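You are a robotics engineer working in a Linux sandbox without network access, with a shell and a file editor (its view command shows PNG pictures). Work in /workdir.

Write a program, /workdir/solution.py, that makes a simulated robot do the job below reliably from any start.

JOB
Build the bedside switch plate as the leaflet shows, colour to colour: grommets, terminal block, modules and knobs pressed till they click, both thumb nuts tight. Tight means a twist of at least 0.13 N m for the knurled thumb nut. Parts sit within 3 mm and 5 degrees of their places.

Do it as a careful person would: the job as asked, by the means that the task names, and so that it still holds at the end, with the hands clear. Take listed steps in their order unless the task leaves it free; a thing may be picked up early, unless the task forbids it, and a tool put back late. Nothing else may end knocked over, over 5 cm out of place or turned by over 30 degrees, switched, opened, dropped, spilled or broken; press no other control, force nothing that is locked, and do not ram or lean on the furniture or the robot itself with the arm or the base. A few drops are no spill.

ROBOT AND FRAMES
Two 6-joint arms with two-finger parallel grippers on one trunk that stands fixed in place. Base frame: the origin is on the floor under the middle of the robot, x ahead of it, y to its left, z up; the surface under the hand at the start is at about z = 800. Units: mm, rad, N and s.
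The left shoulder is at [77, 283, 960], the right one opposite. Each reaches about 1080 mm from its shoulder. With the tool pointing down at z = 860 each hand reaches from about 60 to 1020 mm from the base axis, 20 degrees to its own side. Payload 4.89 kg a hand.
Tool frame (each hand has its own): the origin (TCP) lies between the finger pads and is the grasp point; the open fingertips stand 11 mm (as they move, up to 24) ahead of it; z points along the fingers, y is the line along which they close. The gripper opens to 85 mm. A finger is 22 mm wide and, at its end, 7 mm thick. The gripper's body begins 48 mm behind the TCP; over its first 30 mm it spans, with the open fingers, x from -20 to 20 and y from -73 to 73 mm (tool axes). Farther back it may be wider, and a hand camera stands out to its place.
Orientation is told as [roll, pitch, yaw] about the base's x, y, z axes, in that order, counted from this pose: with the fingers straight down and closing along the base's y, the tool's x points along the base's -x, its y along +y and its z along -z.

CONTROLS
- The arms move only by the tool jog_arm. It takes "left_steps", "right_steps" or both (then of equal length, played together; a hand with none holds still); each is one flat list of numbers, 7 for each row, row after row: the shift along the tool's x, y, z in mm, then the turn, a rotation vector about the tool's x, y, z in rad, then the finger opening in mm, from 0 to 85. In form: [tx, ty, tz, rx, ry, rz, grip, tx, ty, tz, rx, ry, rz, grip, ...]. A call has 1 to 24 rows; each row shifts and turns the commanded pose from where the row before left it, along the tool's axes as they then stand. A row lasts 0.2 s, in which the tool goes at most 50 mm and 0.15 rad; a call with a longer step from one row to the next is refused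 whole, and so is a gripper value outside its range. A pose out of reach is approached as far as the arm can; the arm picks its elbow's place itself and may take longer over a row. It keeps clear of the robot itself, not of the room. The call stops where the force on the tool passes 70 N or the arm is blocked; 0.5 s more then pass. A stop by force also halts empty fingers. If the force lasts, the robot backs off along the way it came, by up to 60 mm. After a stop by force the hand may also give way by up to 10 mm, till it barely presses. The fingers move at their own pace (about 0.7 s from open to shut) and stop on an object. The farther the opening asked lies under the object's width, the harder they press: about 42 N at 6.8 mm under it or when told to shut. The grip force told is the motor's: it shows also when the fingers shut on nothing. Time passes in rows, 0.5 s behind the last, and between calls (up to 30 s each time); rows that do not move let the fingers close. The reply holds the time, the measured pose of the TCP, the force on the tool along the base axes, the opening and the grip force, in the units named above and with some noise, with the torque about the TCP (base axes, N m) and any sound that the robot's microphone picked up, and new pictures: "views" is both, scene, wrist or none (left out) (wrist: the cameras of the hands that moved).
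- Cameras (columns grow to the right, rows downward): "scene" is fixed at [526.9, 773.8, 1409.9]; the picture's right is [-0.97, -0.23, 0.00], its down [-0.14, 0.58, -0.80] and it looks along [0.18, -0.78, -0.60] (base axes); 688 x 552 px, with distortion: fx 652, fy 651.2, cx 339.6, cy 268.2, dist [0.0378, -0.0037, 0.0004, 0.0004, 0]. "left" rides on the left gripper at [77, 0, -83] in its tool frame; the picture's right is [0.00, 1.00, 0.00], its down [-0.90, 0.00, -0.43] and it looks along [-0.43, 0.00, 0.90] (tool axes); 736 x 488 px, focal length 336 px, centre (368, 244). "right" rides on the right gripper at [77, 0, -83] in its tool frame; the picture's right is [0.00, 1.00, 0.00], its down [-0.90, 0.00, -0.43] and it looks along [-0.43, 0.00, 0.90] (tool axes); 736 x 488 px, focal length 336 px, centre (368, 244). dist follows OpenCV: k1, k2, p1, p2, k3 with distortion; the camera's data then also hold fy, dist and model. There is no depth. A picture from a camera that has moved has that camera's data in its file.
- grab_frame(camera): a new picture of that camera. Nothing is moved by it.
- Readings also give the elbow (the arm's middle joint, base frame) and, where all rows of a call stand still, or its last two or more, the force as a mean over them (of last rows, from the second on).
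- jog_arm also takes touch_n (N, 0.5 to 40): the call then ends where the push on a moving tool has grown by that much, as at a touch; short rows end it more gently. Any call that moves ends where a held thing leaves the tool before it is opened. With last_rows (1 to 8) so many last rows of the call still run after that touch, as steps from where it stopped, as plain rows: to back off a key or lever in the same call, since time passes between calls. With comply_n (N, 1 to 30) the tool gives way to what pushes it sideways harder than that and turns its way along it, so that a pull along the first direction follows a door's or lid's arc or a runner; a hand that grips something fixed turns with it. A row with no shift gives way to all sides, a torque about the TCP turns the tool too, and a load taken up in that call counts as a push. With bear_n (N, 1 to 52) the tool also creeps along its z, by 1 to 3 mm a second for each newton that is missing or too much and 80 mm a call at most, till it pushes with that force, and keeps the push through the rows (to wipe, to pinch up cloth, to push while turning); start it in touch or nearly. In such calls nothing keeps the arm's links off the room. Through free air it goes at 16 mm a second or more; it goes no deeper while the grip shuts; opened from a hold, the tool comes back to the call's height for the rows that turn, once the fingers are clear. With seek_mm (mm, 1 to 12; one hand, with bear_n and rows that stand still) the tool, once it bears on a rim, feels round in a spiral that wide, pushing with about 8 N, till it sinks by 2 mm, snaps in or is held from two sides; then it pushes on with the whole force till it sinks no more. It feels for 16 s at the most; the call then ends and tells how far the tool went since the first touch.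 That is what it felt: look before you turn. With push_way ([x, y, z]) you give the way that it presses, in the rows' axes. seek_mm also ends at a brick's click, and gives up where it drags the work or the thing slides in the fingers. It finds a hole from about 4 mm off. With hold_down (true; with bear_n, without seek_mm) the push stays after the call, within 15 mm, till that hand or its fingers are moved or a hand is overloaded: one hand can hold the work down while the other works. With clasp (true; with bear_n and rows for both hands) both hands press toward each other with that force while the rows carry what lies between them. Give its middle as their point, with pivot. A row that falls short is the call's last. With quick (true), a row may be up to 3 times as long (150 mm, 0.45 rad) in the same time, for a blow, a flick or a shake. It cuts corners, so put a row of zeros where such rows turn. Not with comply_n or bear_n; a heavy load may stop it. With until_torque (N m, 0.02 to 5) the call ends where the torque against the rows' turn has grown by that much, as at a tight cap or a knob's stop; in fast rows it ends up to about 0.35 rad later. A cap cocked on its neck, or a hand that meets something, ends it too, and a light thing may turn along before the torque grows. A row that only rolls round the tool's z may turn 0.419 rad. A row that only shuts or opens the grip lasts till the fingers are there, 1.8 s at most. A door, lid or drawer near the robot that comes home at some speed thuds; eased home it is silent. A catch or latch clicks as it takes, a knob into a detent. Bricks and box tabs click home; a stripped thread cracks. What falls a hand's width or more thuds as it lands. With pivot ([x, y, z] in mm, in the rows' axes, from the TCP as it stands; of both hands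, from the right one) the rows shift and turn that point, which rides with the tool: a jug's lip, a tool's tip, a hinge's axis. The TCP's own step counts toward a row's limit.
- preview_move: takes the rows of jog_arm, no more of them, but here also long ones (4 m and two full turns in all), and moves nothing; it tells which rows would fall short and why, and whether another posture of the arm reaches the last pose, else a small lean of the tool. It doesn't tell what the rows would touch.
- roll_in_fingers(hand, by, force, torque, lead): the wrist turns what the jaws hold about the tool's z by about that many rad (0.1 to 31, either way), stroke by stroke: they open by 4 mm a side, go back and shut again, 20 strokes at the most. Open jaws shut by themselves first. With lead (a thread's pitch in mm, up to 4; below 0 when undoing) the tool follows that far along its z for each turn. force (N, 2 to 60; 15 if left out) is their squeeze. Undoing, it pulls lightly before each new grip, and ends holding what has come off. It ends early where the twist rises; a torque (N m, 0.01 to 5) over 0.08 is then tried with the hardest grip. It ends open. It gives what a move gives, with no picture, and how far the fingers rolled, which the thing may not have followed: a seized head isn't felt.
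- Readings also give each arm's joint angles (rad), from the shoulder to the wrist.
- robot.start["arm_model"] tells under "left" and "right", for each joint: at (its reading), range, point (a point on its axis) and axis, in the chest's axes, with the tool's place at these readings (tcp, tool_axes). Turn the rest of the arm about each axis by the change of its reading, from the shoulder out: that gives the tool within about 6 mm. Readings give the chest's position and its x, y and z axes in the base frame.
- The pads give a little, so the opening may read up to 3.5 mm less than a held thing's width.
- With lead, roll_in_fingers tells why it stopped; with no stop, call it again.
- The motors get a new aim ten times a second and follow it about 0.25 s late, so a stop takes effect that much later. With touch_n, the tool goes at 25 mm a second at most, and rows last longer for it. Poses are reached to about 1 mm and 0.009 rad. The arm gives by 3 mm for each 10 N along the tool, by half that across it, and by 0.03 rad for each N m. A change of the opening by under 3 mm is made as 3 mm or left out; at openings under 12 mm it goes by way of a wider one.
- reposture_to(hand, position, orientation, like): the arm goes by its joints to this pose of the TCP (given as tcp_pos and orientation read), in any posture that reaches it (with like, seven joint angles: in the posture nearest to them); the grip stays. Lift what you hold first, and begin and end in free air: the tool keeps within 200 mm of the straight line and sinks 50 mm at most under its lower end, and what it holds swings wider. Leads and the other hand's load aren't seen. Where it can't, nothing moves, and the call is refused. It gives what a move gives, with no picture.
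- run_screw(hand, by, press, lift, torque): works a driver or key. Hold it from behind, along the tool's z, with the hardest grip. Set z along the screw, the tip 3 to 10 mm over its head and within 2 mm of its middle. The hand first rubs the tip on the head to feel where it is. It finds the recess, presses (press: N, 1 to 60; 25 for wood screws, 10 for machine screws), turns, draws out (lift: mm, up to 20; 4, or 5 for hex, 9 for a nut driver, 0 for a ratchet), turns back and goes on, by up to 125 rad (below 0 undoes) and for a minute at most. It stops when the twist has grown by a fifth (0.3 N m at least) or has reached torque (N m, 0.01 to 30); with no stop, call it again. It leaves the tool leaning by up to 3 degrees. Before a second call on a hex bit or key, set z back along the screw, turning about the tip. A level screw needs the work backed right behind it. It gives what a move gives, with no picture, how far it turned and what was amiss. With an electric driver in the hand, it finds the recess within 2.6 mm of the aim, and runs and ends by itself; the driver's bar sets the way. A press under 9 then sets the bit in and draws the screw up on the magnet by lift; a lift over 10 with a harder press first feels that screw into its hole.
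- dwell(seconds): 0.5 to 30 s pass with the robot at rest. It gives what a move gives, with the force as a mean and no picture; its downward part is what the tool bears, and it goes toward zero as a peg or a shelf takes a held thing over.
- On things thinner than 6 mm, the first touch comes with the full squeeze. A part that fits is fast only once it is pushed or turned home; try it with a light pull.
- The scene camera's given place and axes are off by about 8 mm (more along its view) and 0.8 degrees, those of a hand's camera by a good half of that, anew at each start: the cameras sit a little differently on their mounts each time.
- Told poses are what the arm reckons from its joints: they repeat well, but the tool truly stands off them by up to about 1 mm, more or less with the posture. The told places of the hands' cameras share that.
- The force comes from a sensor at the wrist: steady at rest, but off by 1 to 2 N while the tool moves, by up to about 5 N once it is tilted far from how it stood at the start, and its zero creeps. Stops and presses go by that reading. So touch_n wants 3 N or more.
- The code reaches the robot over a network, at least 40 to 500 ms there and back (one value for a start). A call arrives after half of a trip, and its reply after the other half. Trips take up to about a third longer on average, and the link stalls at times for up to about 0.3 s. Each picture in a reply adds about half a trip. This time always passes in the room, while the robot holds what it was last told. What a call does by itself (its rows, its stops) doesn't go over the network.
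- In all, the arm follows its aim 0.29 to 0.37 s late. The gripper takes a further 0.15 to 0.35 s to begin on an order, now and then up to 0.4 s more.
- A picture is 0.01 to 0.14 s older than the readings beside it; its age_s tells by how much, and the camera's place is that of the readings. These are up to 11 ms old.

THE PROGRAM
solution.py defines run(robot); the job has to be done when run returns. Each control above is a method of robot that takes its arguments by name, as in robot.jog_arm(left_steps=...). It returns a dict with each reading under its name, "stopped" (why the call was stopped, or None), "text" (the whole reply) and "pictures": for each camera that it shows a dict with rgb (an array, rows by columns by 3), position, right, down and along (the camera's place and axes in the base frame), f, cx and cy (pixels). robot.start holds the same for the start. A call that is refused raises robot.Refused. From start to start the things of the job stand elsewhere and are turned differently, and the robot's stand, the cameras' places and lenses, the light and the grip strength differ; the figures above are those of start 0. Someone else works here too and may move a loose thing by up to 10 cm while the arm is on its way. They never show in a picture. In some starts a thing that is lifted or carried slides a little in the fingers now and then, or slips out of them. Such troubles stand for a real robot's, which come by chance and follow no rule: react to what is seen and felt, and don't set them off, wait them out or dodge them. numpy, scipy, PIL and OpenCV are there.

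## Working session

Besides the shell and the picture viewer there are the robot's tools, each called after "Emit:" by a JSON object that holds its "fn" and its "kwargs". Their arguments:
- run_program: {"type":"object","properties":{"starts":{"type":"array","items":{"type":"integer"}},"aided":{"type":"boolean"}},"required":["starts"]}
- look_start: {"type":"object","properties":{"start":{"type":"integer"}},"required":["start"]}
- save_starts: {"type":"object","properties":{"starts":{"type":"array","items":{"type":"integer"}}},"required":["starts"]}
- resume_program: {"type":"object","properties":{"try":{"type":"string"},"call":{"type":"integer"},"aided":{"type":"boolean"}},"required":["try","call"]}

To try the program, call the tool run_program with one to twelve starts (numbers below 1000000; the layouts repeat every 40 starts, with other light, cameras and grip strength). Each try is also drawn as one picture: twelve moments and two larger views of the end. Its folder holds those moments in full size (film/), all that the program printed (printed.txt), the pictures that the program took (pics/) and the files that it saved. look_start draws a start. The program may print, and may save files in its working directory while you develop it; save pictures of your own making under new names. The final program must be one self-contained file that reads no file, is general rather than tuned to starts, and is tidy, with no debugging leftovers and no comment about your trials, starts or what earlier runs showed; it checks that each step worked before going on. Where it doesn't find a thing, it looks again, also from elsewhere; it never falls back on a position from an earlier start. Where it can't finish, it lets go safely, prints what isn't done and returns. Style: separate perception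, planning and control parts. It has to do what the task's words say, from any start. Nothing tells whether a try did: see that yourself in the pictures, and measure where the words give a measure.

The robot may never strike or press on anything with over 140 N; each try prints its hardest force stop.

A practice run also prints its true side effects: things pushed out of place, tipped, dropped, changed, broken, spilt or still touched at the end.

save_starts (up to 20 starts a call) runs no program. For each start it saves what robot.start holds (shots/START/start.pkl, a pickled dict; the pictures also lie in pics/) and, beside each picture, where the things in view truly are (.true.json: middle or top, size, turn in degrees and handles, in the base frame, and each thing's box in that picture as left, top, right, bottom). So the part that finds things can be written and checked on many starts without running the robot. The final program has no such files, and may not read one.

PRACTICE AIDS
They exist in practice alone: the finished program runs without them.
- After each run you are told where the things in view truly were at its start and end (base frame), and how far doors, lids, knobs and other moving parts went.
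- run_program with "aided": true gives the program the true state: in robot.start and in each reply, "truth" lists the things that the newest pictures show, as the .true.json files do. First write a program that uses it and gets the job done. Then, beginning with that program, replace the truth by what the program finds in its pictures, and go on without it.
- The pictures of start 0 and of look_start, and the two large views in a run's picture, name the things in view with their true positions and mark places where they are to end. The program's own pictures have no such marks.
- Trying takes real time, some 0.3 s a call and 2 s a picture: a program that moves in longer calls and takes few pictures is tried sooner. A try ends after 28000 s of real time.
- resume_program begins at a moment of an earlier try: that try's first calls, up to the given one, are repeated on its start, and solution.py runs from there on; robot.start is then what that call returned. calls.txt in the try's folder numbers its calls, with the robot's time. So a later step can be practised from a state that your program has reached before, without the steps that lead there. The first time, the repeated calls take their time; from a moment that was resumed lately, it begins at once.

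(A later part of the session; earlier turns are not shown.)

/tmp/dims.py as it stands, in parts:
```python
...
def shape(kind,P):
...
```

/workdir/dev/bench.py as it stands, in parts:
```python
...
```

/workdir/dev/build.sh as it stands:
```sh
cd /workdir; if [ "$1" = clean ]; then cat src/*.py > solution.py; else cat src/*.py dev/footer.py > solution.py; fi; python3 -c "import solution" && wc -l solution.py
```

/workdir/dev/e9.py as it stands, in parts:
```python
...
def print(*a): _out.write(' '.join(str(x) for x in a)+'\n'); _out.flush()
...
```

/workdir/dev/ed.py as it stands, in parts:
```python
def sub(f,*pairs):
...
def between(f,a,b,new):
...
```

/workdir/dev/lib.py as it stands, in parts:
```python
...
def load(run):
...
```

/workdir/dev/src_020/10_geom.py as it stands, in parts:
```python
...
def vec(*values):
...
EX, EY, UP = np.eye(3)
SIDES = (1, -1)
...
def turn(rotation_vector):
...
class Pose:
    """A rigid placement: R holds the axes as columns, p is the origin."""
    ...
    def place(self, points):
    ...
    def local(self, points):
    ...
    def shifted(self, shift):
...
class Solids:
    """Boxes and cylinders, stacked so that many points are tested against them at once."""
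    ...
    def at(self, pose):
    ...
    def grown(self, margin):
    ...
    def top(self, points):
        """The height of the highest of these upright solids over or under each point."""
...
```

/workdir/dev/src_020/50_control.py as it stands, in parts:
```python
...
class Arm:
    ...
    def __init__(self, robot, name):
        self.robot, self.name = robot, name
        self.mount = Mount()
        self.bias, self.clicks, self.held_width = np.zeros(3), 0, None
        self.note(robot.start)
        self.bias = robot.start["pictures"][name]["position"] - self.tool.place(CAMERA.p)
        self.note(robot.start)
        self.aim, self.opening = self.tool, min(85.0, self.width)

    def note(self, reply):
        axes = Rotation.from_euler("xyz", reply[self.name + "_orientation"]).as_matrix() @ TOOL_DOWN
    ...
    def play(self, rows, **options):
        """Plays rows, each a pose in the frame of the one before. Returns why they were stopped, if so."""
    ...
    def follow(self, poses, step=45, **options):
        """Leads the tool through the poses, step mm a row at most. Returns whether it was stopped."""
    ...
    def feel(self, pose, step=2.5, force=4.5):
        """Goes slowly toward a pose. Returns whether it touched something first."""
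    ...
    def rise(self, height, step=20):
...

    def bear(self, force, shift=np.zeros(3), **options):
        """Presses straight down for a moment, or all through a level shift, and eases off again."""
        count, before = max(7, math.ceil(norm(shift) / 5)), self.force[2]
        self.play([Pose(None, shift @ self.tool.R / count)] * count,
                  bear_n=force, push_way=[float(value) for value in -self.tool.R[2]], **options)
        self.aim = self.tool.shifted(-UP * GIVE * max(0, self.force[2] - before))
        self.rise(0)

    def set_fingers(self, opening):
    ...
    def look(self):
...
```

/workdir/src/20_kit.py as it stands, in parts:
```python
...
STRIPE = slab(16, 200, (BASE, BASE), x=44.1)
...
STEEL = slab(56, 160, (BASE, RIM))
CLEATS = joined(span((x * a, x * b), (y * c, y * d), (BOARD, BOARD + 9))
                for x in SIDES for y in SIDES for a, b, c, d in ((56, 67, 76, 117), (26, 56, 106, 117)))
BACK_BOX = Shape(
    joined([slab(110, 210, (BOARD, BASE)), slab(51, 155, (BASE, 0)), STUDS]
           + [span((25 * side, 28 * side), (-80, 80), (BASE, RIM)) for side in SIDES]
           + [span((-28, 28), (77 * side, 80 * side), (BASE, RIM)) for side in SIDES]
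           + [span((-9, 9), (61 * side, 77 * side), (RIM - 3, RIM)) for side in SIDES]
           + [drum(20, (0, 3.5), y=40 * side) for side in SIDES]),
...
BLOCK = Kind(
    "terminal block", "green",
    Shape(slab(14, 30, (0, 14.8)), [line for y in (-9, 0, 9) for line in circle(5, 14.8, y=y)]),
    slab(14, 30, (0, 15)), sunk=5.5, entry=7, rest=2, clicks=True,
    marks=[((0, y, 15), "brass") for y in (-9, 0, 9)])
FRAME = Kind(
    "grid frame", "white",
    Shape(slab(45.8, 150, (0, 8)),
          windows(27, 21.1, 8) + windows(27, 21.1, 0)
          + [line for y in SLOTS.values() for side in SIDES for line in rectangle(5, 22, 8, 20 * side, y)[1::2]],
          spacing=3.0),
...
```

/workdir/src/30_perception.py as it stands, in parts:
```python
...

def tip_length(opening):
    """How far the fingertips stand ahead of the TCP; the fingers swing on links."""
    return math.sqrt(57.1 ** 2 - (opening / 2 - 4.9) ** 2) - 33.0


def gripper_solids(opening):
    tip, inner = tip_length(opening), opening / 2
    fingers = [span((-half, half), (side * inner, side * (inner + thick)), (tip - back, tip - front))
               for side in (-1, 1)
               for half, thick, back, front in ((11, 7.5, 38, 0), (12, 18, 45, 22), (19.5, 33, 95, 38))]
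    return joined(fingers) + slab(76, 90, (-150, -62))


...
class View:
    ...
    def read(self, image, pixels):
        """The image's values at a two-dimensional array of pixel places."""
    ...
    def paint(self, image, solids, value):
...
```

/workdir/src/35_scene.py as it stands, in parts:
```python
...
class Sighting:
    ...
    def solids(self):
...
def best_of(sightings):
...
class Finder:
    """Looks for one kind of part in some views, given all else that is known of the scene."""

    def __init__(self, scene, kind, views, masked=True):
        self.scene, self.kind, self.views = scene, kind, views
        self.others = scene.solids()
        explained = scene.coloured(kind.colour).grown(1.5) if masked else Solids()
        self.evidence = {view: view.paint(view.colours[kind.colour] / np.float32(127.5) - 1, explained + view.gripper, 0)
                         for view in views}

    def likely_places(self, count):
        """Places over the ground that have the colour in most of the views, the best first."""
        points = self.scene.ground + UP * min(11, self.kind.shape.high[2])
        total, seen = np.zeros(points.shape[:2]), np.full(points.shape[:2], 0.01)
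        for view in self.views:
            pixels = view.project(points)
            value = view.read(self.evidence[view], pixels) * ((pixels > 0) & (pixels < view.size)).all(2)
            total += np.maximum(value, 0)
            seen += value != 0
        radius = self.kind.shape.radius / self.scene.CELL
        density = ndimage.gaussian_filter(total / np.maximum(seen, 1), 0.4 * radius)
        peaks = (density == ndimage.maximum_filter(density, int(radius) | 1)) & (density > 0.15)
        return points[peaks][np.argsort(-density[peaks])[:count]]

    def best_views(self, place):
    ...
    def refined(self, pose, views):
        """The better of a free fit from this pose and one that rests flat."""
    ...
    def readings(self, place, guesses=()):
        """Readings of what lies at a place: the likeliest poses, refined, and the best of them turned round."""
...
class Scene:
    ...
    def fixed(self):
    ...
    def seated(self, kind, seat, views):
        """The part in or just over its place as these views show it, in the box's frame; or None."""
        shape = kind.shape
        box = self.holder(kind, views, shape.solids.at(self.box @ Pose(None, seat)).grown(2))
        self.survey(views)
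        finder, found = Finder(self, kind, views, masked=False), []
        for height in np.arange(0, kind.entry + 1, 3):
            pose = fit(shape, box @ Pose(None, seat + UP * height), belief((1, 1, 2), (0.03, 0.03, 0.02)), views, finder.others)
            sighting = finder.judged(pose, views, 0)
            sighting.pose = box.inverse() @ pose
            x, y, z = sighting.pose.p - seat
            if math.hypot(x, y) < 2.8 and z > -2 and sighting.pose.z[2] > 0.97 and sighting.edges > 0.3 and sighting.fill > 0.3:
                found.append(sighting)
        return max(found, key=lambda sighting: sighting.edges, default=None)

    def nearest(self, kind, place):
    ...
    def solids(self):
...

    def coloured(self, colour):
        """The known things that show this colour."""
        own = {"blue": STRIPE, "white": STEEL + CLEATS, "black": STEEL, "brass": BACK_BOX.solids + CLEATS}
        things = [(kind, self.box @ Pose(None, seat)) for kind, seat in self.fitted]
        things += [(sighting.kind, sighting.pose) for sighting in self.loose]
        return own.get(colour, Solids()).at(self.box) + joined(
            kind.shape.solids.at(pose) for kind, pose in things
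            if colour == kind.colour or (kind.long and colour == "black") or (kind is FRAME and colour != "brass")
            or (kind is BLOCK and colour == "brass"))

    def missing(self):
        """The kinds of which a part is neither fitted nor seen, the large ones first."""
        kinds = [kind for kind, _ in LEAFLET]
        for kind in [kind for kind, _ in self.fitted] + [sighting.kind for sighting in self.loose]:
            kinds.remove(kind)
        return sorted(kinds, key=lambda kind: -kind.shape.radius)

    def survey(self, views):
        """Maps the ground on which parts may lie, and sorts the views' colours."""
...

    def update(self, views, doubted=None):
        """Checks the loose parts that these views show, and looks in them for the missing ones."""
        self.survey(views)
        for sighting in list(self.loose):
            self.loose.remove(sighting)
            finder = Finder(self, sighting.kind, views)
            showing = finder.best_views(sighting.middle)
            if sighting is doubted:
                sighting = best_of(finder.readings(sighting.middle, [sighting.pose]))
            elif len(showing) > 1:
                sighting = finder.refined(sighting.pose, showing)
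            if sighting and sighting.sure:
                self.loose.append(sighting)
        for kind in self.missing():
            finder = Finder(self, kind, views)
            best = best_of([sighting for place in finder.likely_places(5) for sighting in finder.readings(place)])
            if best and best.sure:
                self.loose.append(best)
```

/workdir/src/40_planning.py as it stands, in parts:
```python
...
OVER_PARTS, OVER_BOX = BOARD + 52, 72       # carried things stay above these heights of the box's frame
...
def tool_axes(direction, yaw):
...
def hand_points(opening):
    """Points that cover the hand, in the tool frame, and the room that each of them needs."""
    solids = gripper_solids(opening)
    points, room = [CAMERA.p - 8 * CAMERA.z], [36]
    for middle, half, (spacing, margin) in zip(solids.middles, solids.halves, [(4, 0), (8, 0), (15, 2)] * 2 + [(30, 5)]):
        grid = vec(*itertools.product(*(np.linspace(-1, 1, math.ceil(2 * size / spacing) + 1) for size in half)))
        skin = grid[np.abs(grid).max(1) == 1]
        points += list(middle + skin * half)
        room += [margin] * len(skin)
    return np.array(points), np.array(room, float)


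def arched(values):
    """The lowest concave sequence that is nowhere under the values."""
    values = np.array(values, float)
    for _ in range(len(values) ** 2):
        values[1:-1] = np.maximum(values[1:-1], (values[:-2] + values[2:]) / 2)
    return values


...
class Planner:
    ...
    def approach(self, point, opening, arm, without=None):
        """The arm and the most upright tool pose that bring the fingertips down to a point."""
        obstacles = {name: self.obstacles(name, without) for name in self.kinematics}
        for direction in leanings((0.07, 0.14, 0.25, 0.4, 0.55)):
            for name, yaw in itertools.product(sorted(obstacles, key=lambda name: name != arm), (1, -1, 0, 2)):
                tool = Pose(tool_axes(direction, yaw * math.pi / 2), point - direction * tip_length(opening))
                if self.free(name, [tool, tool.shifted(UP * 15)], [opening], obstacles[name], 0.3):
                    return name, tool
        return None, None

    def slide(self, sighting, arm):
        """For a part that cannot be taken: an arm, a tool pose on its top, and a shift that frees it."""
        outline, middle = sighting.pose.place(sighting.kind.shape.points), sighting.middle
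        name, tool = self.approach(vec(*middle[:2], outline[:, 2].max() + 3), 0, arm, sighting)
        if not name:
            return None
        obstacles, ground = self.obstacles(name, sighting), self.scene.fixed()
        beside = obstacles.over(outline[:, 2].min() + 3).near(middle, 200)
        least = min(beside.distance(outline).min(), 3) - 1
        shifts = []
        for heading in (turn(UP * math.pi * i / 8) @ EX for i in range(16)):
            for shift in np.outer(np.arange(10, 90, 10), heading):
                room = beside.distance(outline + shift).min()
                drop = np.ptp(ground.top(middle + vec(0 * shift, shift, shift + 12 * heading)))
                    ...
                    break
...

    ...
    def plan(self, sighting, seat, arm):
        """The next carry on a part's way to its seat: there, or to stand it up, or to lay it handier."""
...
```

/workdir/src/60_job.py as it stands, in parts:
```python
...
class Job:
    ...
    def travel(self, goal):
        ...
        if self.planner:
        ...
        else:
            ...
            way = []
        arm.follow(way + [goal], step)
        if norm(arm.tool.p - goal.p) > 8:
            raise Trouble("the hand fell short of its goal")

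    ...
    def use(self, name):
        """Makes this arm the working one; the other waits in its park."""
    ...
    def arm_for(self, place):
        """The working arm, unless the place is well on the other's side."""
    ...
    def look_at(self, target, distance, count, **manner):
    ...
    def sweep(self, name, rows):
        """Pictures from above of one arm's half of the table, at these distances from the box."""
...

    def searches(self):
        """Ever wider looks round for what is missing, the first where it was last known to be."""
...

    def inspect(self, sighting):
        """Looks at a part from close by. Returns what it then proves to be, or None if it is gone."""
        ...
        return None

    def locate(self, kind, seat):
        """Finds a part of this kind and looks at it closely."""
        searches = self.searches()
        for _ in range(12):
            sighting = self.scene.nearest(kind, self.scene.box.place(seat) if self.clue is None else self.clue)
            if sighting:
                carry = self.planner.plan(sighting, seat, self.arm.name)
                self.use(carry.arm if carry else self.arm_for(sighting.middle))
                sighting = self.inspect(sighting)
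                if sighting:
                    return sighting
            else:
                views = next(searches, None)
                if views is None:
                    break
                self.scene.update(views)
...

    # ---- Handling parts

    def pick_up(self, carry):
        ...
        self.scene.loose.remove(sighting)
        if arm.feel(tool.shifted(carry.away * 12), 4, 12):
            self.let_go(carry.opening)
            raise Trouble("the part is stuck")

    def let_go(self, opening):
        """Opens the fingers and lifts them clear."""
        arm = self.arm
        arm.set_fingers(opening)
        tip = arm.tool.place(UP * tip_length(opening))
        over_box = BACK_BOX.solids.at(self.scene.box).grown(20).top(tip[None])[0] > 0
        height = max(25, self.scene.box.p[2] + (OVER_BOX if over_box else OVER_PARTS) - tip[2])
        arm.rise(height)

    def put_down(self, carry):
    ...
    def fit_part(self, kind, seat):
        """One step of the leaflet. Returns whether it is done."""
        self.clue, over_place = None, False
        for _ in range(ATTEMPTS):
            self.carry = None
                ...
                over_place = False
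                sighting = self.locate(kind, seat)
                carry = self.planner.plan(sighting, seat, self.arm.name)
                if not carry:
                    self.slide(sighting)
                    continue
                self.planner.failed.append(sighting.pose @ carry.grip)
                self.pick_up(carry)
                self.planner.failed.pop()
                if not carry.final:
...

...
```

```bash
cd /workdir && sed -n '290,312p;326,338p;432,470p' runs/022_start15/out.txt | cut -c1-190; cat dev/show.sh
```

```text
 378.6 #185           rocker switch  [1020. -241.  824.] sc 1.07 e 0.62 f 0.83 tilt  90 ( 90) d [-0.9  1.3 -0.3] 
 378.6 #185     inspect => rocker switch  [1020. -241.  824.] sc 1.07 e 0.62 f 0.83 tilt  90 ( 90) d [-0.9  1.3 -0.3]  
 378.6 #185   locate => rocker switch  [1020. -241.  824.] sc 1.07 e 0.62 f 0.83 tilt  90 ( 90) d [-0.9  1.3 -0.3]  
 378.6 #185   plan => None (0.6s)
 378.6 #185   SLIDE rocker switch  [1020. -241.  824.] sc 1.07 e 0.62 f 0.83 tilt  90 ( 90) d [-0.9  1.3 -0.3] 
 386.4 #186     . R 24  [1011.6, -234.0, 896.0] w 0.0   
 388.2 #187     . R 4  [1012.0, -232.4, 894.6] w 0.0   
 389.3 #188     . R 1  [1011.8, -232.1, 874.0] w 0.0   
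 391.9 #189     . R 10 {'touch_n': 4.5} [1011.7, -232.0, 857.9] w 0.0 F [-0.5 -1.1  2.5]  | stopped in row 10 (right hand): the force on the tool changed by as much as was asked; the command
 394.1 #190     . R 7 {'bear_n': 6} [1011.7, -232.1, 857.9] w 0.0 F [-1.4 -1.5  6. ]  
 395.1 #191     . R 1  [1011.6, -232.0, 857.9] w 0.0 F [-0.6 -1.   3.7]  
 399.4 #192     . R 17 {'bear_n': 6} [956.0, -176.8, 837.7] w 0.0 F [ 0.7 -2.3  5.1]  
 400.4 #193     . R 1  [955.8, -176.2, 837.7] w 0.0 F [ 0.3 -2.4  4.1]  
 400.4 #193     LET_GO 0
 401.4 #194       . R 1  [955.7, -176.2, 837.7] w 0.0 F [ 0.2 -2.5  4.3]  
 402.8 #195       . R 3  [955.6, -175.3, 881.9] w 0.0   
 402.8 #195   LOCATE rocker switch [ 0. 42. 18.]
 402.8 #195     plan => Carry(right rocker switch lean 38 w 34/50 -> [673.  17. 811.] lean 37  grip [ 0.  15.  14.6]) (0.3s)
 402.8 #195     INSPECT rocker switch  [ 975. -195.  824.] sc 1.07 e 0.62 f 0.83 tilt  90 ( 90) d [-46.2  46.5  -0.3] BAD
 404.9 #196       . R 1  [955.7, -175.4, 892.9] w 84.7   
 406.7 #197       . R 5  [959.2, -189.7, 901.7] w 84.7   
 410.0 #199       . R 11  [959.1, -180.9, 900.8] w 84.7   
 410.0 #200       update => None (1.6s)
 435.2 #211   locate => rocker switch  [1020. -246.  823.] sc 1.09 e 0.64 f 0.85 tilt  90 ( 90) d [-1.   0.4 -0.7]  
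 435.2 #211   plan => None (0.6s)
 435.2 #211   SLIDE rocker switch  [1020. -246.  823.] sc 1.09 e 0.64 f 0.85 tilt  90 ( 90) d [-1.   0.4 -0.7] 
 442.8 #212     . R 24  [1011.6, -239.5, 896.1] w 0.0   
 444.4 #213     . R 4  [1011.3, -237.0, 894.6] w 0.0   
 445.4 #214     . R 1  [1011.7, -237.3, 873.5] w 0.0   
 448.0 #215     . R 10 {'touch_n': 4.5} [1011.9, -237.0, 857.9] w 0.0   | stopped in row 10 (right hand): the force on the tool changed by as much as was asked; the commanded pose now lies o
 450.2 #216     . R 7 {'bear_n': 6} [1011.9, -237.0, 857.9] w 0.0 F [-1.8 -1.   5.8]  
 451.2 #217     . R 1  [1011.9, -236.9, 857.9] w 0.0 F [-0.9 -0.5  3.9]  
 455.4 #218     . R 17 {'bear_n': 6} [956.5, -181.9, 837.7] w 0.0 F [ 0.7 -2.6  6.1]  
 456.5 #219     . R 1  [956.3, -181.1, 837.9] w 0.0 F [-1.1 -2.5  4.4]  
 456.5 #219     LET_GO 0
 457.6 #220       . R 1  [956.3, -181.0, 837.9] w 0.0 F [-0.6 -2.5  4.5]  
 609.4 #287           rocker switch  [1020. -253.  824.] sc 1.07 e 0.62 f 0.88 tilt  90 ( 90) d [-1.5  0.7 -0.3] 
 609.4 #287     inspect => rocker switch  [1020. -253.  824.] sc 1.07 e 0.62 f 0.88 tilt  90 ( 90) d [-1.5  0.7 -0.3]  
 609.4 #287   locate => rocker switch  [1020. -253.  824.] sc 1.07 e 0.62 f 0.88 tilt  90 ( 90) d [-1.5  0.7 -0.3]  
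 609.4 #287   plan => None (0.8s)
 609.4 #287   SLIDE rocker switch  [1020. -253.  824.] sc 1.07 e 0.62 f 0.88 tilt  90 ( 90) d [-1.5  0.7 -0.3] 
 617.2 #288     . R 24  [1007.2, -254.4, 892.7] w 0.0   
 621.1 #289     . R 15  [1010.8, -253.4, 887.6] w 0.0   
 622.1 #290     . R 1  [1014.1, -253.4, 876.6] w 0.0   
 624.8 #291     . R 10 {'touch_n': 4.5} [1014.1, -254.5, 859.7] w 0.0   | stopped in row 10 (right hand): the force on the tool changed by as much as was asked; the commanded pose now lies o
 627.0 #292     . R 7 {'bear_n': 6} [1014.0, -254.5, 859.7] w 0.0 F [-1.7 -0.1  7.2]  
 628.0 #293     . R 1  [1014.0, -254.5, 859.7] w 0.0   
 632.3 #294     . R 17 {'bear_n': 6} [959.1, -198.2, 860.5] w 0.0 F [ 1.  -1.7  6.6]  
 633.3 #295     . R 1  [958.2, -197.2, 860.3] w 0.0 F [-0.1 -0.5  2.7]  
 633.3 #295     LET_GO 0
 634.3 #296       . R 1  [958.2, -197.3, 860.3] w 0.0 F [-0.1 -0.3  2.8]  
 635.5 #297       . R 2  [958.3, -197.0, 885.4] w 0.0   
 635.5 #297   LOCATE rocker switch [ 0. 42. 18.]
 635.5 #297     plan => Carry(right rocker switch lean 23 w 34/41 -> [673.  17. 811.] lean 22  grip [ 0.  15.5 18.4]) (0.4s)
 635.5 #297     INSPECT rocker switch  [ 974. -208.  824.] sc 1.07 e 0.62 f 0.88 tilt  90 ( 90) d [-46.7  46.   -0.3] BAD
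 637.1 #298       . R 2  [958.7, -202.6, 902.9] w 85.1   
 640.5 #300       . R 11  [958.4, -194.3, 900.9] w 84.7   
 640.5 #301       update => None (3.2s)
 640.5 #301           missing ['rocker switch']
 645.5 #302     . R 3  [959.7, -215.0, 947.3] w 84.7   
 651.4 #304     . R 24  [952.3, -216.0, 945.9] w 84.7   
 654.5 #305     . R 11  [949.5, -215.8, 944.6] w 84.7   
 658.6 #307     . R 15  [967.5, -220.0, 947.4] w 84.7   
 658.6 #308     update => None (2.4s)
 658.6 #308     plan => Carry(right rocker switch lean 23 w 34/50 -> [673.  17. 811.] lean 23  grip [ 0.  18.4 17.7]) (0.4s)
 658.6 #308     INSPECT rocker switch  [ 967. -198.  823.] sc 1.01 e 0.60 f 0.93 tilt  90 ( 90) d [-0.7  1.2 -0.7] 
 663.1 #309       . R 3  [951.6, -212.4, 901.0] w 84.7   
 666.4 #311       . R 11  [951.7, -203.9, 901.9] w 84.7   
 666.4 #312       update => None (1.0s)
 666.4 #312           rocker switch  [ 967. -198.  824.] sc 0.92 e 0.68 f 0.65 tilt  90 ( 90) d [-0.8  1.2 -0. ] 
 666.4 #312     inspect => rocker switch  [ 967. -198.  824.] sc 0.92 e 0.68 f 0.65 tilt  90 ( 90) d [-0.8  1.2 -0. ]  
 666.4 #312   locate => rocker switch  [ 967. -198.  824.] sc 0.92 e 0.68 f 0.65 tilt  90 ( 90) d [-0.8  1.2 -0. ]  
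 666.4 #312   plan => Carry(right rocker switch lean 30 w 34/50 -> [673.  17. 811.] lean 30  grip [  0.  -18.6  15.6]) (0.4s)
 666.4 #312   PICK_UP Carry(right rocker switch lean 30 w 34/50 -> [673.  17. 811.] lean 30  grip [  0.  -18.6  15.6])
 670.7 #313     . R 9  [967.4, -197.7, 886.6] w 50.2   
# show.sh run from to [all]
f=$(ls -d /workdir/runs/$1*|head -1)/out.txt
awk -v a=$2 -v b=$3 '{n=substr($2,2)+0; if(n>=a&&n<=b)print}' $f | { if [ "$4" = all ]; then cat; else grep -v -E ' \. [LR] [0-9]+  \[[^]]*\] w [0-9.]+ *$|locate =>|inspect =>|LOCATE|LINE_UP|ENTER|LET_GO|update => |PICK_UP|PUT_DOWN|INSERT'; fi; } | sed -E 's/  +/ /g; s/the force on the tool changed by as much as was asked/TOUCH/; s/stopped after row/row/' | cut -c1-190
```

```bash
cd /workdir && cat dev/ed.py && cat > /tmp/e.py <<'E'
exec(open('/workdir/dev/ed.py').read())
sub('30', """               for side in (-1, 1)
               for half, thick, back, front in ((11, 7.5, 38, 0), (12, 18, 45, 22), (19.5, 33, 95, 38))]""",
"""               for side in SIDES for half, thick, back, front in FINGER]""")
sub('30', """

def tip_length(opening):""", """
# A finger as boxes: half its width, its thickness, and from where to where behind its tip.
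FINGER = ((11, 7.5, 38, 0), (12, 12.5, 24, 18), (12, 18, 45, 23), (19.5, 33, 95, 38))


def tip_length(opening):""")
sub('40', """    for middle, half, (spacing, margin) in zip(solids.middles, solids.halves, [(4, 0), (8, 0), (15, 2)] * 2 + [(30, 5)]):
""", """    meshes = [(4, 0), (6, 0), (8, 0), (15, 2)] * 2 + [(30, 5)]
    for middle, half, (spacing, margin) in zip(solids.middles, solids.halves, meshes):
""")
sub('40', """                tool = Pose(tool_axes(direction, yaw * math.pi / 2), point - direction * tip_length(opening))
""", """                R = tool_axes(direction, yaw * math.pi / 2)
                tool = Pose(R, point - direction * tip_length(opening) - (0 if opening else 0.8 * leading_edge(R)))
""")
sub('40', """def arched(values):""", '''def leading_edge(axes):
    """From the middle of the shut fingertips to where they first meet level ground."""
    half, thick = FINGER[0][:2]
    corners = vec(*itertools.product((half, -half), (thick, -thick), [0])) @ axes.T
    return corners[corners[:, 2] < corners[:, 2].min() + 1.2].mean(0)


def arched(values):''')
sub('40', """        name, tool = self.approach(vec(*middle[:2], outline[:, 2].max() + 3), 0, arm, sighting)
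""", """        top = outline[outline[:, 2] > outline[:, 2].max() - 1.5].mean(0)
        name, tool = self.approach(top + UP * 3, 0, arm, sighting)
""")
sub('50', """    def bear(self, force,""", '''    def wriggle(self):
        self.play([Pose(turn(UP * angle)) for angle in (0.06, -0.12, 0.12, -0.12, 0.06)])

    def bear(self, force,''')
sub('50', """        self.aim, self.opening = self.tool, min(85.0, self.width)
""", """        self.aim, self.opening = self.tool, min(85.0, self.width)
        self.idle = self.force[2]               # the upward force as last read in free air
""")
sub('60', """        arm.follow(way + [goal], step)
""", """        arm.follow(way + [goal], step)
        arm.idle = arm.force[2]
""")
sub('60', '''        """Opens the fingers and lifts them clear."""
        arm = self.arm
        arm.set_fingers(opening)
        tip = arm.tool.place(UP * tip_length(opening))
        over_box = BACK_BOX.solids.at(self.scene.box).grown(20).top(tip[None])[0] > 0
        height = max(25, self.scene.box.p[2] + (OVER_BOX if over_box else OVER_PARTS) - tip[2])
        arm.rise(height)
''', '''        """Opens the fingers and lifts them clear, working them loose if the box clings to them."""
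        arm = self.arm
        arm.set_fingers(opening)
        tip = arm.tool.place(UP * tip_length(opening))
        over_box = BACK_BOX.solids.at(self.scene.box).grown(20).top(tip[None])[0] > 0
        height = max(25, self.scene.box.p[2] + (OVER_BOX if over_box else OVER_PARTS) - tip[2])
        if over_box:
            arm.rise(7)
            height -= 7
            for _ in range(6):
                if arm.force[2] < arm.idle - 3:
                    arm.wriggle()
        arm.rise(height)
''')
E
python3 /tmp/e.py && bash dev/build.sh && cat /tmp/run13.sh dev/t13.py
```

```text
def sub(f,*pairs):
    f=[x for x in __import__('glob').glob('/workdir/src/'+f+'*')][0]; s=open(f).read()
    for a,b in zip(pairs[::2],pairs[1::2]):
        assert s.count(a)==1,(f,a,s.count(a))
        s=s.replace(a,b)
    open(f,'w').write(s)
def between(f,a,b,new):
    f=[x for x in __import__('glob').glob('/workdir/src/'+f+'*')][0]
    s=open(f).read(); i=s.index(a); j=s.index(b,i) if b else len(s); open(f,'w').write(s[:i]+new+s[j:])
2016 solution.py
cd /workdir; (timeout 560 python3 dev/t13.py $(seq 0 2 38) > /tmp/a.txt 2>&1 &) ; timeout 560 python3 dev/t13.py $(seq 1 2 39) > /tmp/b.txt 2>&1; while pgrep -f dev/t13.py >/dev/null; do sleep 1; done; sort -n /tmp/a.txt /tmp/b.txt | sed 's/gro.:L //g; s/ter.:L //; s/gri.:L //'
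exec(open('/workdir/dev/lib.py').read()); exec(open('/workdir/dev/layouts.py').read())
st=pickle.load(open('/workdir/shots/0/start.pkl','rb'))
K={h:Kinematics(st['arm_model'][h],vec(*st['chest position'])) for h in ('left','right')}
for s in map(int,sys.argv[1:]):
    rng=np.random.default_rng(s)
    sc=layout(s,rng); pl=Planner(sc,K); arm='left'; out=[]; t0=time.time(); tm=0
    for kind,seat in LEAFLET:
        si=[x for x in sc.loose if x.kind is kind][0]; o=kind.name.split()[0][:3]+kind.name.split()[-1][0]+':'
        for i in range(7):
            t1=time.time(); c=pl.plan(si,seat,arm); tm=max(tm,time.time()-t1)
            if c is None:
                sl=pl.slide(si,arm)
                if sl is None: o+='FAIL'; break
                o+='S%s(%.0f,%.0f) '%(sl[0][0],*sl[2][:2]); si.pose=si.pose.shifted(sl[2]*.8); continue
            arm=c.arm; a,b=si.pose@c.grip,c.goal@c.grip
            o+='%s%.0f/%.0f%s '%(arm[0].upper(),math.degrees(angle_between(a.z,-UP)),math.degrees(angle_between(b.z,-UP)),('t' if c.opening-c.width<10 else '')+('w' if c.width==WEB else ''))
            si.pose=c.goal
            if c.final: break
        sc.loose.remove(si); sc.fitted.append((kind,seat)); out.append(o)
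    print(s,sc.box.p[:2],'%.0fs max %.1f'%(time.time()-t0,tm),''.join(out).replace('0/0',''),flush=True)
```

```bash
cd /workdir && export OMP_NUM_THREADS=1 && bash /tmp/run13.sh | cut -c1-260
```

```text
0 [750.  90.] 6s max 1.1 rocs:R30/60 R redd:L L53/38 L blud:L53/38 L chac:L L38/53 L facf:L thun:L L30/60 L thun:L redk:L bluk:R 
1 [850.  40.] 8s max 1.3 grog:L8/8 rocs:R53/38 L8/8 redd:L8/8 L38/53 L blud:R R30/60 R8/8 chac:R38/53 R8/8 facf:L thun:L L53/38 L thun:R redk:R R30/60 L bluk:R8/8 
2 [700.  40.] 4s max 1.0 rocs:L45/45 R redd:R R30/60 R blud:R53/38 R chac:R45/45 R facf:L thun:R thun:R redk:R bluk:R 
3 [750. -10.] 4s max 1.0 rocs:R45/45 R redd:L L30/60 L blud:R53/38 R chac:R38/53 R facf:L8/8 thun:R thun:R redk:R bluk:R 
4 [850. -60.] 6s max 1.3 grog:R grog:R R grif:R23/23w rocs:R53/38 R redd:R30/60 R blud:R45/45 R chac:R8/8 R53/38 R facf:L8/8 thun:R8/8 thun:R redk:R bluk:R 
5 [750. -10.] 4s max 1.0 rocs:R53/38 R redd:R45/45 R blud:R R45/45 R chac:R R45/45 R facf:L thun:R thun:R redk:R bluk:R 
6 [800.  90.] 7s max 0.9 rocs:R15/15 R45/45 L redd:L8/8 L45/45 L blud:R R45/45 L chac:R8/8 R45/45 R facf:L8/8 thun:R L thun:R redk:R8/8 bluk:R60/30 R53/38 R 
7 [800. -10.] 4s max 0.6 rocs:R R45/45 R redd:R53/38 R blud:R R45/45 R chac:R53/38 R facf:L thun:R thun:R redk:R bluk:R 
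8 [700.  40.] 7s max 1.3 rocs:L45/45 R redd:R R38/53 R blud:Rt R38/53 R chac:R8/8 L53/38 L facf:L8/8 thun:L thun:L53/38 L30/60 L redk:L bluk:L 
9 [850. 140.] 8s max 1.2 rocs:R15/15 L30/60 L redd:Sl(-50,0) L38/53t L blud:R R45/45 L chac:Sl(-49,49) L30/60t L facf:L thun:L thun:L45/45 L45/45 L redk:L8/8 bluk:L 
10 [800. 140.] 5s max 0.8 rocs:R8/8 R38/53 L redd:L53/38 L blud:R L45/45 L chac:L45/45t L facf:L thun:L thun:L redk:L8/8 bluk:L 
11 [750. -10.] 5s max 1.5 rocs:R R30/60 R redd:R45/45 R blud:R45/45 R chac:R L53/38 L facf:L thun:L thun:R redk:R bluk:R 
12 [800.  90.] 5s max 1.2 rocs:R L53/38 L8/8 redd:L8/8 L53/38 L blud:L53/38 R8/8 chac:L30/60 L facf:L thun:L thun:L redk:L bluk:L 
13 [850.  40.] 7s max 1.1 grog:L8/8 rocs:R R45/45 L8/8 redd:R15/15 R53/38 L blud:R8/8 R30/60 R8/8 chac:L23/23 L53/38 L8/8 facf:L thun:L thun:R redk:R L bluk:R8/8 
14 [800.  40.] 5s max 0.6 rocs:R R45/45 L redd:R30/60t R blud:R R53/38 R chac:L30/60 L facf:L thun:L thun:L53/38 R30/60 R redk:R bluk:R60/30 R53/38 R 
15 [900.  90.] 11s max 1.1 grog:L15/15 terb:L8/8 rocs:Sr(-57,57) R38/38 R53/38 L redd:R R45/45 L8/8 blud:R8/8 R38/53 L15/15 chac:R38/53 L15/15 facf:L30/30w L thun:L thun:R15/15 redk:L8/8 bluk:R8/7 R L53/38 L15/15 
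16 [700. -10.] 7s max 1.8 rocs:L53/38 L redd:R R45/45 R blud:R chac:R30/30 R53/38 R facf:L thun:R thun:R redk:R bluk:R R53/38 R 
17 [700.  40.] 3s max 0.6 rocs:L53/38 L redd:L blud:R30/60 R chac:R30/60t R facf:L thun:R thun:R redk:R bluk:R 
18 [850. -10.] 7s max 1.4 grog:R terb:L8/8 rocs:L53/38 L redd:R23/23 R53/38 R8/8 blud:R R53/38 R chac:R R53/38 R facf:L thun:R L8/8 thun:R redk:R8/8 bluk:R 
19 [700. 140.] 5s max 1.9 rocs:L53/38 L redd:L45/45t L blud:R53/38 R chac:L L53/38 L facf:Lt thun:L thun:L redk:L bluk:L 
20 [800.  40.] 4s max 0.9 rocs:R53/38 L redd:L8/8 L45/45 L blud:R30/60 R chac:R30/60 R facf:L thun:R8/8 thun:R redk:R bluk:R 
21 [750.  90.] 19s max 12.9 terb:Lt rocs:R53/38 R redd:R R53/38 R blud:R L53/38 L chac:L L53/38 L facf:L thun:Sr(-28,11) R8/8 thun:R redk:R bluk:R 
22 [850.  40.] 7s max 1.2 grog:L8/8 rocs:R30/60 L redd:R R45/45 L blud:R8/8 R30/60 L chac:L23/23 L38/53 L8/8 facf:L thun:L thun:R redk:R L8/8 bluk:L60/30 R30/60 R8/8 
23 [750.  40.] 4s max 0.7 rocs:R R45/45 R redd:R R53/38 R blud:R30/60 R chac:R30/60 R facf:L thun:R thun:R redk:L52/38t R bluk:R 
24 [750.  90.] 8s max 2.5 rocs:Sr(-40,0) R L53/38 L redd:L L45/45 L blud:R R45/45t R chac:R30/60 R facf:L thun:R8/8 thun:R redk:R bluk:R45/45t R 
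25 [800. -10.] 5s max 0.9 rocs:R R38/53 R redd:R8/8 L38/53 L blud:R R45/45 R chac:R R30/60 R facf:L8/8 thun:L thun:R redk:R bluk:R 
26 [800. 140.] 4s max 0.9 rocs:R L45/45 L redd:L53/38 L blud:L53/38 L chac:L L45/45 L facf:L thun:L thun:L redk:L bluk:L 
27 [800. -10.] 4s max 0.8 rocs:R38/53 R redd:R53/38 R blud:R53/38 R chac:L30/30 L30/60 L facf:L thun:L thun:R redk:R bluk:R 
28 [700.  40.] 5s max 1.9 terb:L8/8 rocs:R R53/38 R redd:R38/53 R blud:R R53/38 R chac:R45/45 R facf:L thun:R thun:R redk:R bluk:R 
29 [700.  90.] 8s max 1.6 rocs:R53/38t R redd:R L53/38 L blud:R L53/38 L chac:L L45/45 L facf:L thun:L thun:L L53/38 L redk:L38/38t L45/45 L bluk:L 
30 [750.  90.] 7s max 2.5 rocs:L8/8 L45/45 L redd:Lt L30/60 L blud:R53/38 R chac:R R53/38 R facf:L thun:R8/8 thun:R redk:R bluk:R 
31 [850. -60.] 7s max 1.5 grog:R grog:R8/8 terb:R grif:R23/23w rocs:R53/38 R redd:R38/53 R blud:R R53/38 R chac:R R53/38 R facf:L8/8 thun:R8/8 thun:R redk:R bluk:R15/15t R38/53 R 
32 [800.  90.] 4s max 0.8 rocs:R R45/45 L redd:R38/53 L blud:R30/30t R45/45 L chac:L53/38 L facf:L thun:L thun:L redk:L bluk:R 
33 [750.  90.] 5s max 0.7 rocs:R R45/45 R redd:L L53/38 L blud:R R53/38 R chac:L45/45t L facf:L thun:L thun:L redk:L bluk:R 
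34 [800. -10.] 5s max 1.5 rocs:R38/53 R redd:L30/60 L blud:R R45/45 R chac:R R53/38 R facf:L thun:L thun:L redk:L bluk:R 
35 [800.  40.] 4s max 0.7 rocs:R23/23t R45/45 L redd:L53/38 L blud:R R53/38 R chac:L30/60t L facf:L thun:R8/8 thun:R redk:R bluk:R 
36 [600. 140.] 29s max 22.8 rocs:L L38/53 L redd:L L45/45 L blud:L53/38 L chac:L L30/60 L facf:L thun:Sr(-30,0) R thun:R redk:R bluk:R 
37 [800.  90.] 6s max 1.2 rocs:R53/38t L redd:L blud:R R30/60 L chac:L38/53 L facf:L thun:L L30/60 L thun:L redk:R8/8 bluk:R 
38 [850.  40.] 8s max 1.6 grog:L8/8 rocs:R R45/45 L redd:R L blud:R53/38t L chac:R30/30 R53/38 L8/8 facf:L thun:R L thun:R redk:R L bluk:R8/8 
39 [800. 140.] 5s max 0.8 rocs:R8/8 R30/60 L redd:L8/8 R45/45 L blud:R38/53 L chac:L L45/45 L facf:L thun:L thun:L redk:L bluk:L 
```

```bash
cd /workdir && grep -n -B12 -A25 "slipped" runs/020_start*/out.txt | cut -c1-200 | sed 's/runs.020_//' | head -70
```

```text
start8/out.txt-132- 213.7 #96      . R 1  [600.5, -23.5, 845.1] w 18.9   
start8/out.txt-133- 215.2 #97      . R 3 {'touch_n': 12} [600.4, -23.6, 856.9] w 18.9   
start8/out.txt-134- 215.2 #97    INSERT Carry(right grommet lean 0 w 19/35 -> [701.   1. 833.] lean 0 final grip [-0.1 -0.  31.6])
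start8/out.txt-135- 216.5 #98      . R 2  [600.0, -24.0, 895.9] w 18.9   
start8/out.txt-136- 219.5 #99      . R 10  [700.8, 0.2, 937.5] w 18.9   
start8/out.txt-137- 219.5 #99      LINE_UP Carry(right grommet lean 0 w 19/35 -> [701.   1. 833.] lean 0 final grip [-0.1 -0.  31.6]) P[  0. -40.  -0.] r[ 0.2 -0.  67.5]
start8/out.txt-138- 219.5 #100       track => (P[700.4   1.6 906.1] r[-0.  -0.3 68.5], 0.47) (0.0s)
start8/out.txt-139- 219.5 #100       track => (P[698.6  40.9 837.4] r[1.9 0.2 1. ], 0.73) (0.1s)
start8/out.txt-140- 221.2 #101       . R 1 {'touch_n': 6} [699.5, -1.5, 937.6] w 18.9   
start8/out.txt-141- 221.2 #101     line_up => P[699.3   1.  836.1] r[ 2.  -0.9 68.5] 
start8/out.txt-142- 221.2 #101        grip P[-0.5 -0.4 31.7] r[  35.1 -176.4   -0. ] box P[698.6  40.9 833.4] r[-0.1 -0.1  1. ] [([700.0, 40.0, 855.0], 2)]
start8/out.txt-143- 223.0 #102     . R 12 {'touch_n': 6} [699.5, -1.3, 916.2] w 10.5   | stopped in row 5 (right hand): the held thing left the tool; the commanded pose is now the measured on
start8/out.txt:144: 223.0 #102   TROUBLE in insert : the part slipped from the fingers
start8/out.txt-145- 223.0 #102   RECOVER
start8/out.txt-146- 223.0 #102     LET_GO 11.00
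start8/out.txt-147- 224.1 #103       . R 1  [699.4, -1.3, 916.3] w 10.5   
start8/out.txt-148- 225.4 #104       . R 2  [699.4, -1.3, 941.3] w 10.5   
start8/out.txt-149- 225.4 #104   SECURE grommet [  0. -40.   0.]
start8/out.txt-150- 225.4 #104     SEE_SEATED grommet [  0. -40.   0.]
start8/out.txt-151- 226.7 #105       . R 2  [699.7, 9.0, 929.1] w 84.9   
start8/out.txt-152- 227.8 #106       . R 1  [699.6, 8.8, 915.0] w 84.9   
start8/out.txt-153- 232.1 #108       . R 15  [707.9, 0.7, 914.7] w 84.9   
start8/out.txt-154- 232.1 #109       track => (P[698.8  40.7 837.4] r[2.  0.2 1. ], 0.64) (0.2s)
start8/out.txt-155- 232.1 #109     see_seated => in box P[  0.6 -40.4   2.1] r[-0.9 -1.   0. ] e 0.66 f 0.55 
start8/out.txt-156- 232.1 #109     PRESS_FROM_ABOVE grommet P[  0.6 -40.4   2.1] r[-0.9 -1.   0. ]
start8/out.txt-157- 234.6 #110       . R 1  [707.4, 0.6, 929.5] w 0.0   
start8/out.txt-158- 238.5 #111       . R 15  [700.3, -0.1, 929.1] w 0.0   
start8/out.txt-159- 239.7 #112       . R 1  [700.4, 0.1, 890.4] w 0.0   
start8/out.txt-160- 242.2 #113       . R 10 {'touch_n': 4.5} [700.4, 0.4, 876.9] w 0.0   | stopped in row 9 (right hand): the force on the tool changed by as much as was asked; the commanded 
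start8/out.txt-161- 244.5 #114       . R 7 {'bear_n': 45} [700.3, 0.7, 875.1] w 0.0 F [-11.   -4.7  44.9] HEARD snap 
start8/out.txt-162- 245.8 #115       . R 2  [700.5, 0.4, 875.6] w 0.0   
start8/out.txt-163- 245.8 #115       LET_GO 0
start8/out.txt-164- 246.9 #116         . R 1  [700.5, 0.2, 875.9] w 0.0   
start8/out.txt-165- 248.3 #117         . R 3  [700.4, 0.1, 930.5] w 0.0   
start8/out.txt-166- 248.3 #117     press_from_above => True 
start8/out.txt-167- 248.3 #117   secure => True 
start8/out.txt-168- 248.3 #117 fit_part => True 
start8/out.txt-169- 248.3 #117 STEP grommet True
```

```bash
cd /workdir && cat > /tmp/e.py <<'E'
exec(open('/workdir/dev/ed.py').read())
# finder with explicit mask
sub('35', '''    """Looks for one kind of part in some views, given all else that is known of the scene."""

    def __init__(self, scene, kind, views, masked=True):
        self.scene, self.kind, self.views = scene, kind, views
        self.others = scene.solids()
        explained = scene.coloured(kind.colour).grown(1.5) if masked else Solids()
        self.evidence = {view: view.paint(view.colours[kind.colour] / np.float32(127.5) - 1, explained + view.gripper, 0)
                         for view in views}
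''', '''    """Looks for one kind of part in some views, passing over the colour that known solids explain."""

    def __init__(self, scene, kind, views, explained):
        self.scene, self.kind, self.views = scene, kind, views
        self.others = scene.solids()
        self.evidence = {}
        for view in views:
            evidence = view.colours[kind.colour] / np.float32(127.5) - 1
            self.evidence[view] = view.paint(evidence, explained.grown(1.5) + view.gripper, 0)
''')
sub('35', "finder, found = Finder(self, kind, views, masked=False), []", "finder, found = Finder(self, kind, views, Solids()), []")
between('35', "    def coloured(self, colour):", "    def missing(self):", '''    def over_box(self, point, margin=0):
        return (np.abs(self.box.local(point)[:2]) < BACK_BOX.high[:2] + margin).all()

    def coloured(self, colour, strictly=False):
        """The known things that have this colour and, unless strictly, those that may show it in places."""
        own = {"blue": STRIPE, "white": STEEL + CLEATS, "black": STEEL, "brass": BACK_BOX.solids + CLEATS}
        solids = Solids() if strictly else own.get(colour, Solids()).at(self.box)
        things = [(kind, self.box @ Pose(None, seat)) for kind, seat in self.fitted]
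        for kind, pose in things + [(sighting.kind, sighting.pose) for sighting in self.loose]:
            in_places = ((kind.long and colour == "black") or (kind is FRAME and colour != "brass")
                         or (kind is BLOCK and colour == "brass"))
            if colour == kind.colour or (in_places and not strictly):
                solids += kind.shape.solids.at(pose)
        return solids

''')
between('35', "    def update(self, views, doubted=None):", None, '''    def update(self, views, doubted=None):
        """Checks the loose parts that these views show, and looks in them for the missing ones."""
        self.survey(views)
        for sighting in list(self.loose):
            self.loose.remove(sighting)
            kind = sighting.kind
            finder = Finder(self, kind, views, self.coloured(kind.colour, self.over_box(sighting.middle)))
            showing = finder.best_views(sighting.middle)
            if sighting is doubted:
                sighting = best_of(finder.readings(sighting.middle, [sighting.pose]))
            elif len(showing) > 1:
                sighting = finder.refined(sighting.pose, showing)
            if sighting and sighting.sure:
                self.loose.append(sighting)
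        for kind in self.missing():
            self.discover(kind, views)

    def discover(self, kind, views, on_box=False):
        """Looks for one more part of a kind: on the ground, or else in and on the box."""
        self.survey(views)
        finder = Finder(self, kind, views, self.coloured(kind.colour, on_box))
        places = [place for place in finder.likely_places() if not on_box or self.over_box(place)]
        best = best_of([sighting for place in places[:5] for sighting in finder.readings(place)])
        if best and best.sure:
            self.loose.append(best)
''')
sub('35', "    def likely_places(self, count):", "    def likely_places(self):", "np.argsort(-density[peaks])[:count]]", "np.argsort(-density[peaks])]")
between('60', "    def searches(self):", "    def inspect(self, sighting):", '''    def searches(self, kind):
        """Looks ever wider for a missing part, first where it was last known to be. Pauses after each look."""
        scene = self.scene
        if self.clue is not None:
            self.use(self.arm_for(self.clue))
            target = vec(*self.clue[:2], scene.fixed().top(self.clue[None])[0] + 30)
            for distance in (210, 300):
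                yield scene.update(self.look_at(target, distance, 3, slant=0.5, apart=0.9))
        for rows in ((-70, 80), (-290, -170), (-130, 20, 130)):
            for name in sorted(self.arms, key=lambda name: name != self.arm.name):
                yield scene.update(self.sweep(name, rows))
            yield scene.discover(kind, self.look_at(scene.box.place(UP * 40), 200, 4, slant=0.4), on_box=True)

''')
between('60', "    def locate(self, kind, seat):", "    # ---- Handling parts", '''    def locate(self, kind, seat):
        """Finds a part of this kind and looks at it closely. Returns None if it is nowhere to be seen."""
        for _ in itertools.chain([None], self.searches(kind)):
            for _ in range(3):
                sighting = self.scene.nearest(kind, self.scene.box.place(seat) if self.clue is None else self.clue)
                if not sighting:
                    break
                carry = self.planner.plan(sighting, seat, self.arm.name)
                self.use(carry.arm if carry else self.arm_for(sighting.middle))
                sighting = self.inspect(sighting)
                if sighting:
                    return sighting
        return None

''')
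sub('60', """        if arm.feel(tool.shifted(carry.away * 12), 4, 12):
            self.let_go(carry.opening)
""", """        if arm.feel(tool.shifted(carry.away * 8), 4, 12) or arm.force[2] < arm.idle - 4:
            arm.feel(tool)
            self.let_go(carry.opening)
""")
sub('60', "over_box = BACK_BOX.solids.at(self.scene.box).grown(20).top(tip[None])[0] > 0", "over_box = self.scene.over_box(tip, 20)")
sub('60', """        self.clue, over_place = None, False
""", """        self.clue, over_place, lost = None, False, False
""", """                sighting = self.locate(kind, seat)
                carry = self.planner.plan(sighting, seat, self.arm.name)
""", """                sighting = self.locate(kind, seat)
                if not sighting and lost:
                    break
                if not sighting:
                    over_place = lost = True
                    continue
                carry = self.planner.plan(sighting, seat, self.arm.name)
""")
E
python3 /tmp/e.py && bash dev/build.sh && grep -n "Finder(" dev/*.py | head; python3 - <<'E'
import re,glob,pickle,numpy as np
for d in sorted(glob.glob('/workdir/runs/02[02]_start*')):
    L=open(d+'/out.txt').read().split('\n'); out=[]; idle=None
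    for i,l in enumerate(L):
        if "'touch_n': 12" in l:
            n=int(re.search(r'#(\d+)',l).group(1))
            rep=lambda n: pickle.load(open('%s/log/%04d.pkl'%(d,n),'rb'))
            name,k,q=rep(n); h='left' if 'left_steps' in k else 'right'
            m=n
            while rep(m)[0]!='grab_frame': m-=1
            out.append(round(q[h+'_wrist_force'][2]-rep(m-1)[2][h+'_wrist_force'][2],1))
    print(d[-11:],min(out),max(out))
E
```

```text
2033 solution.py
dev/bench.py:6:    R=Finder(sc,kind,V).readings(vec(*t['centre'])+(2,-1,1)); s=best_of(R); tot+=1
dev/t9.py:12:        f=Finder(sc,kind,W); print(kind.name,[t['centre'] for t in T if NAMES[kind.name] in t['name']])
dev/why.py:6:    sc,kind,V,t=case(f); sc.survey(V); F=Finder(sc,kind,V)
/020_start1 -1.5 0.2
020_start14 -1.6 0.5
/020_start5 -1.9 -0.1
/020_start6 -1.9 0.3
/020_start8 -1.6 0.2
/020_start9 -1.8 -0.2
/022_start0 -1.5 -0.2
022_start15 -1.9 0.3
022_start21 -1.5 0.0
022_start24 -1.1 0.3
022_start29 -1.2 -0.2
022_start31 -1.5 -0.4
022_start36 -1.9 -0.4
/022_start4 -1.7 -0.3
```

```bash
cd /workdir && sed -i 's/arm.force\[2\] < arm.idle - 4:/arm.force[2] < arm.idle - 3.5:/' src/60_job.py && sed -i 's/Finder(sc,kind,V)/Finder(sc,kind,V,sc.coloured(kind.colour))/' dev/bench.py dev/why.py && bash dev/build.sh
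```

```text
2033 solution.py
```

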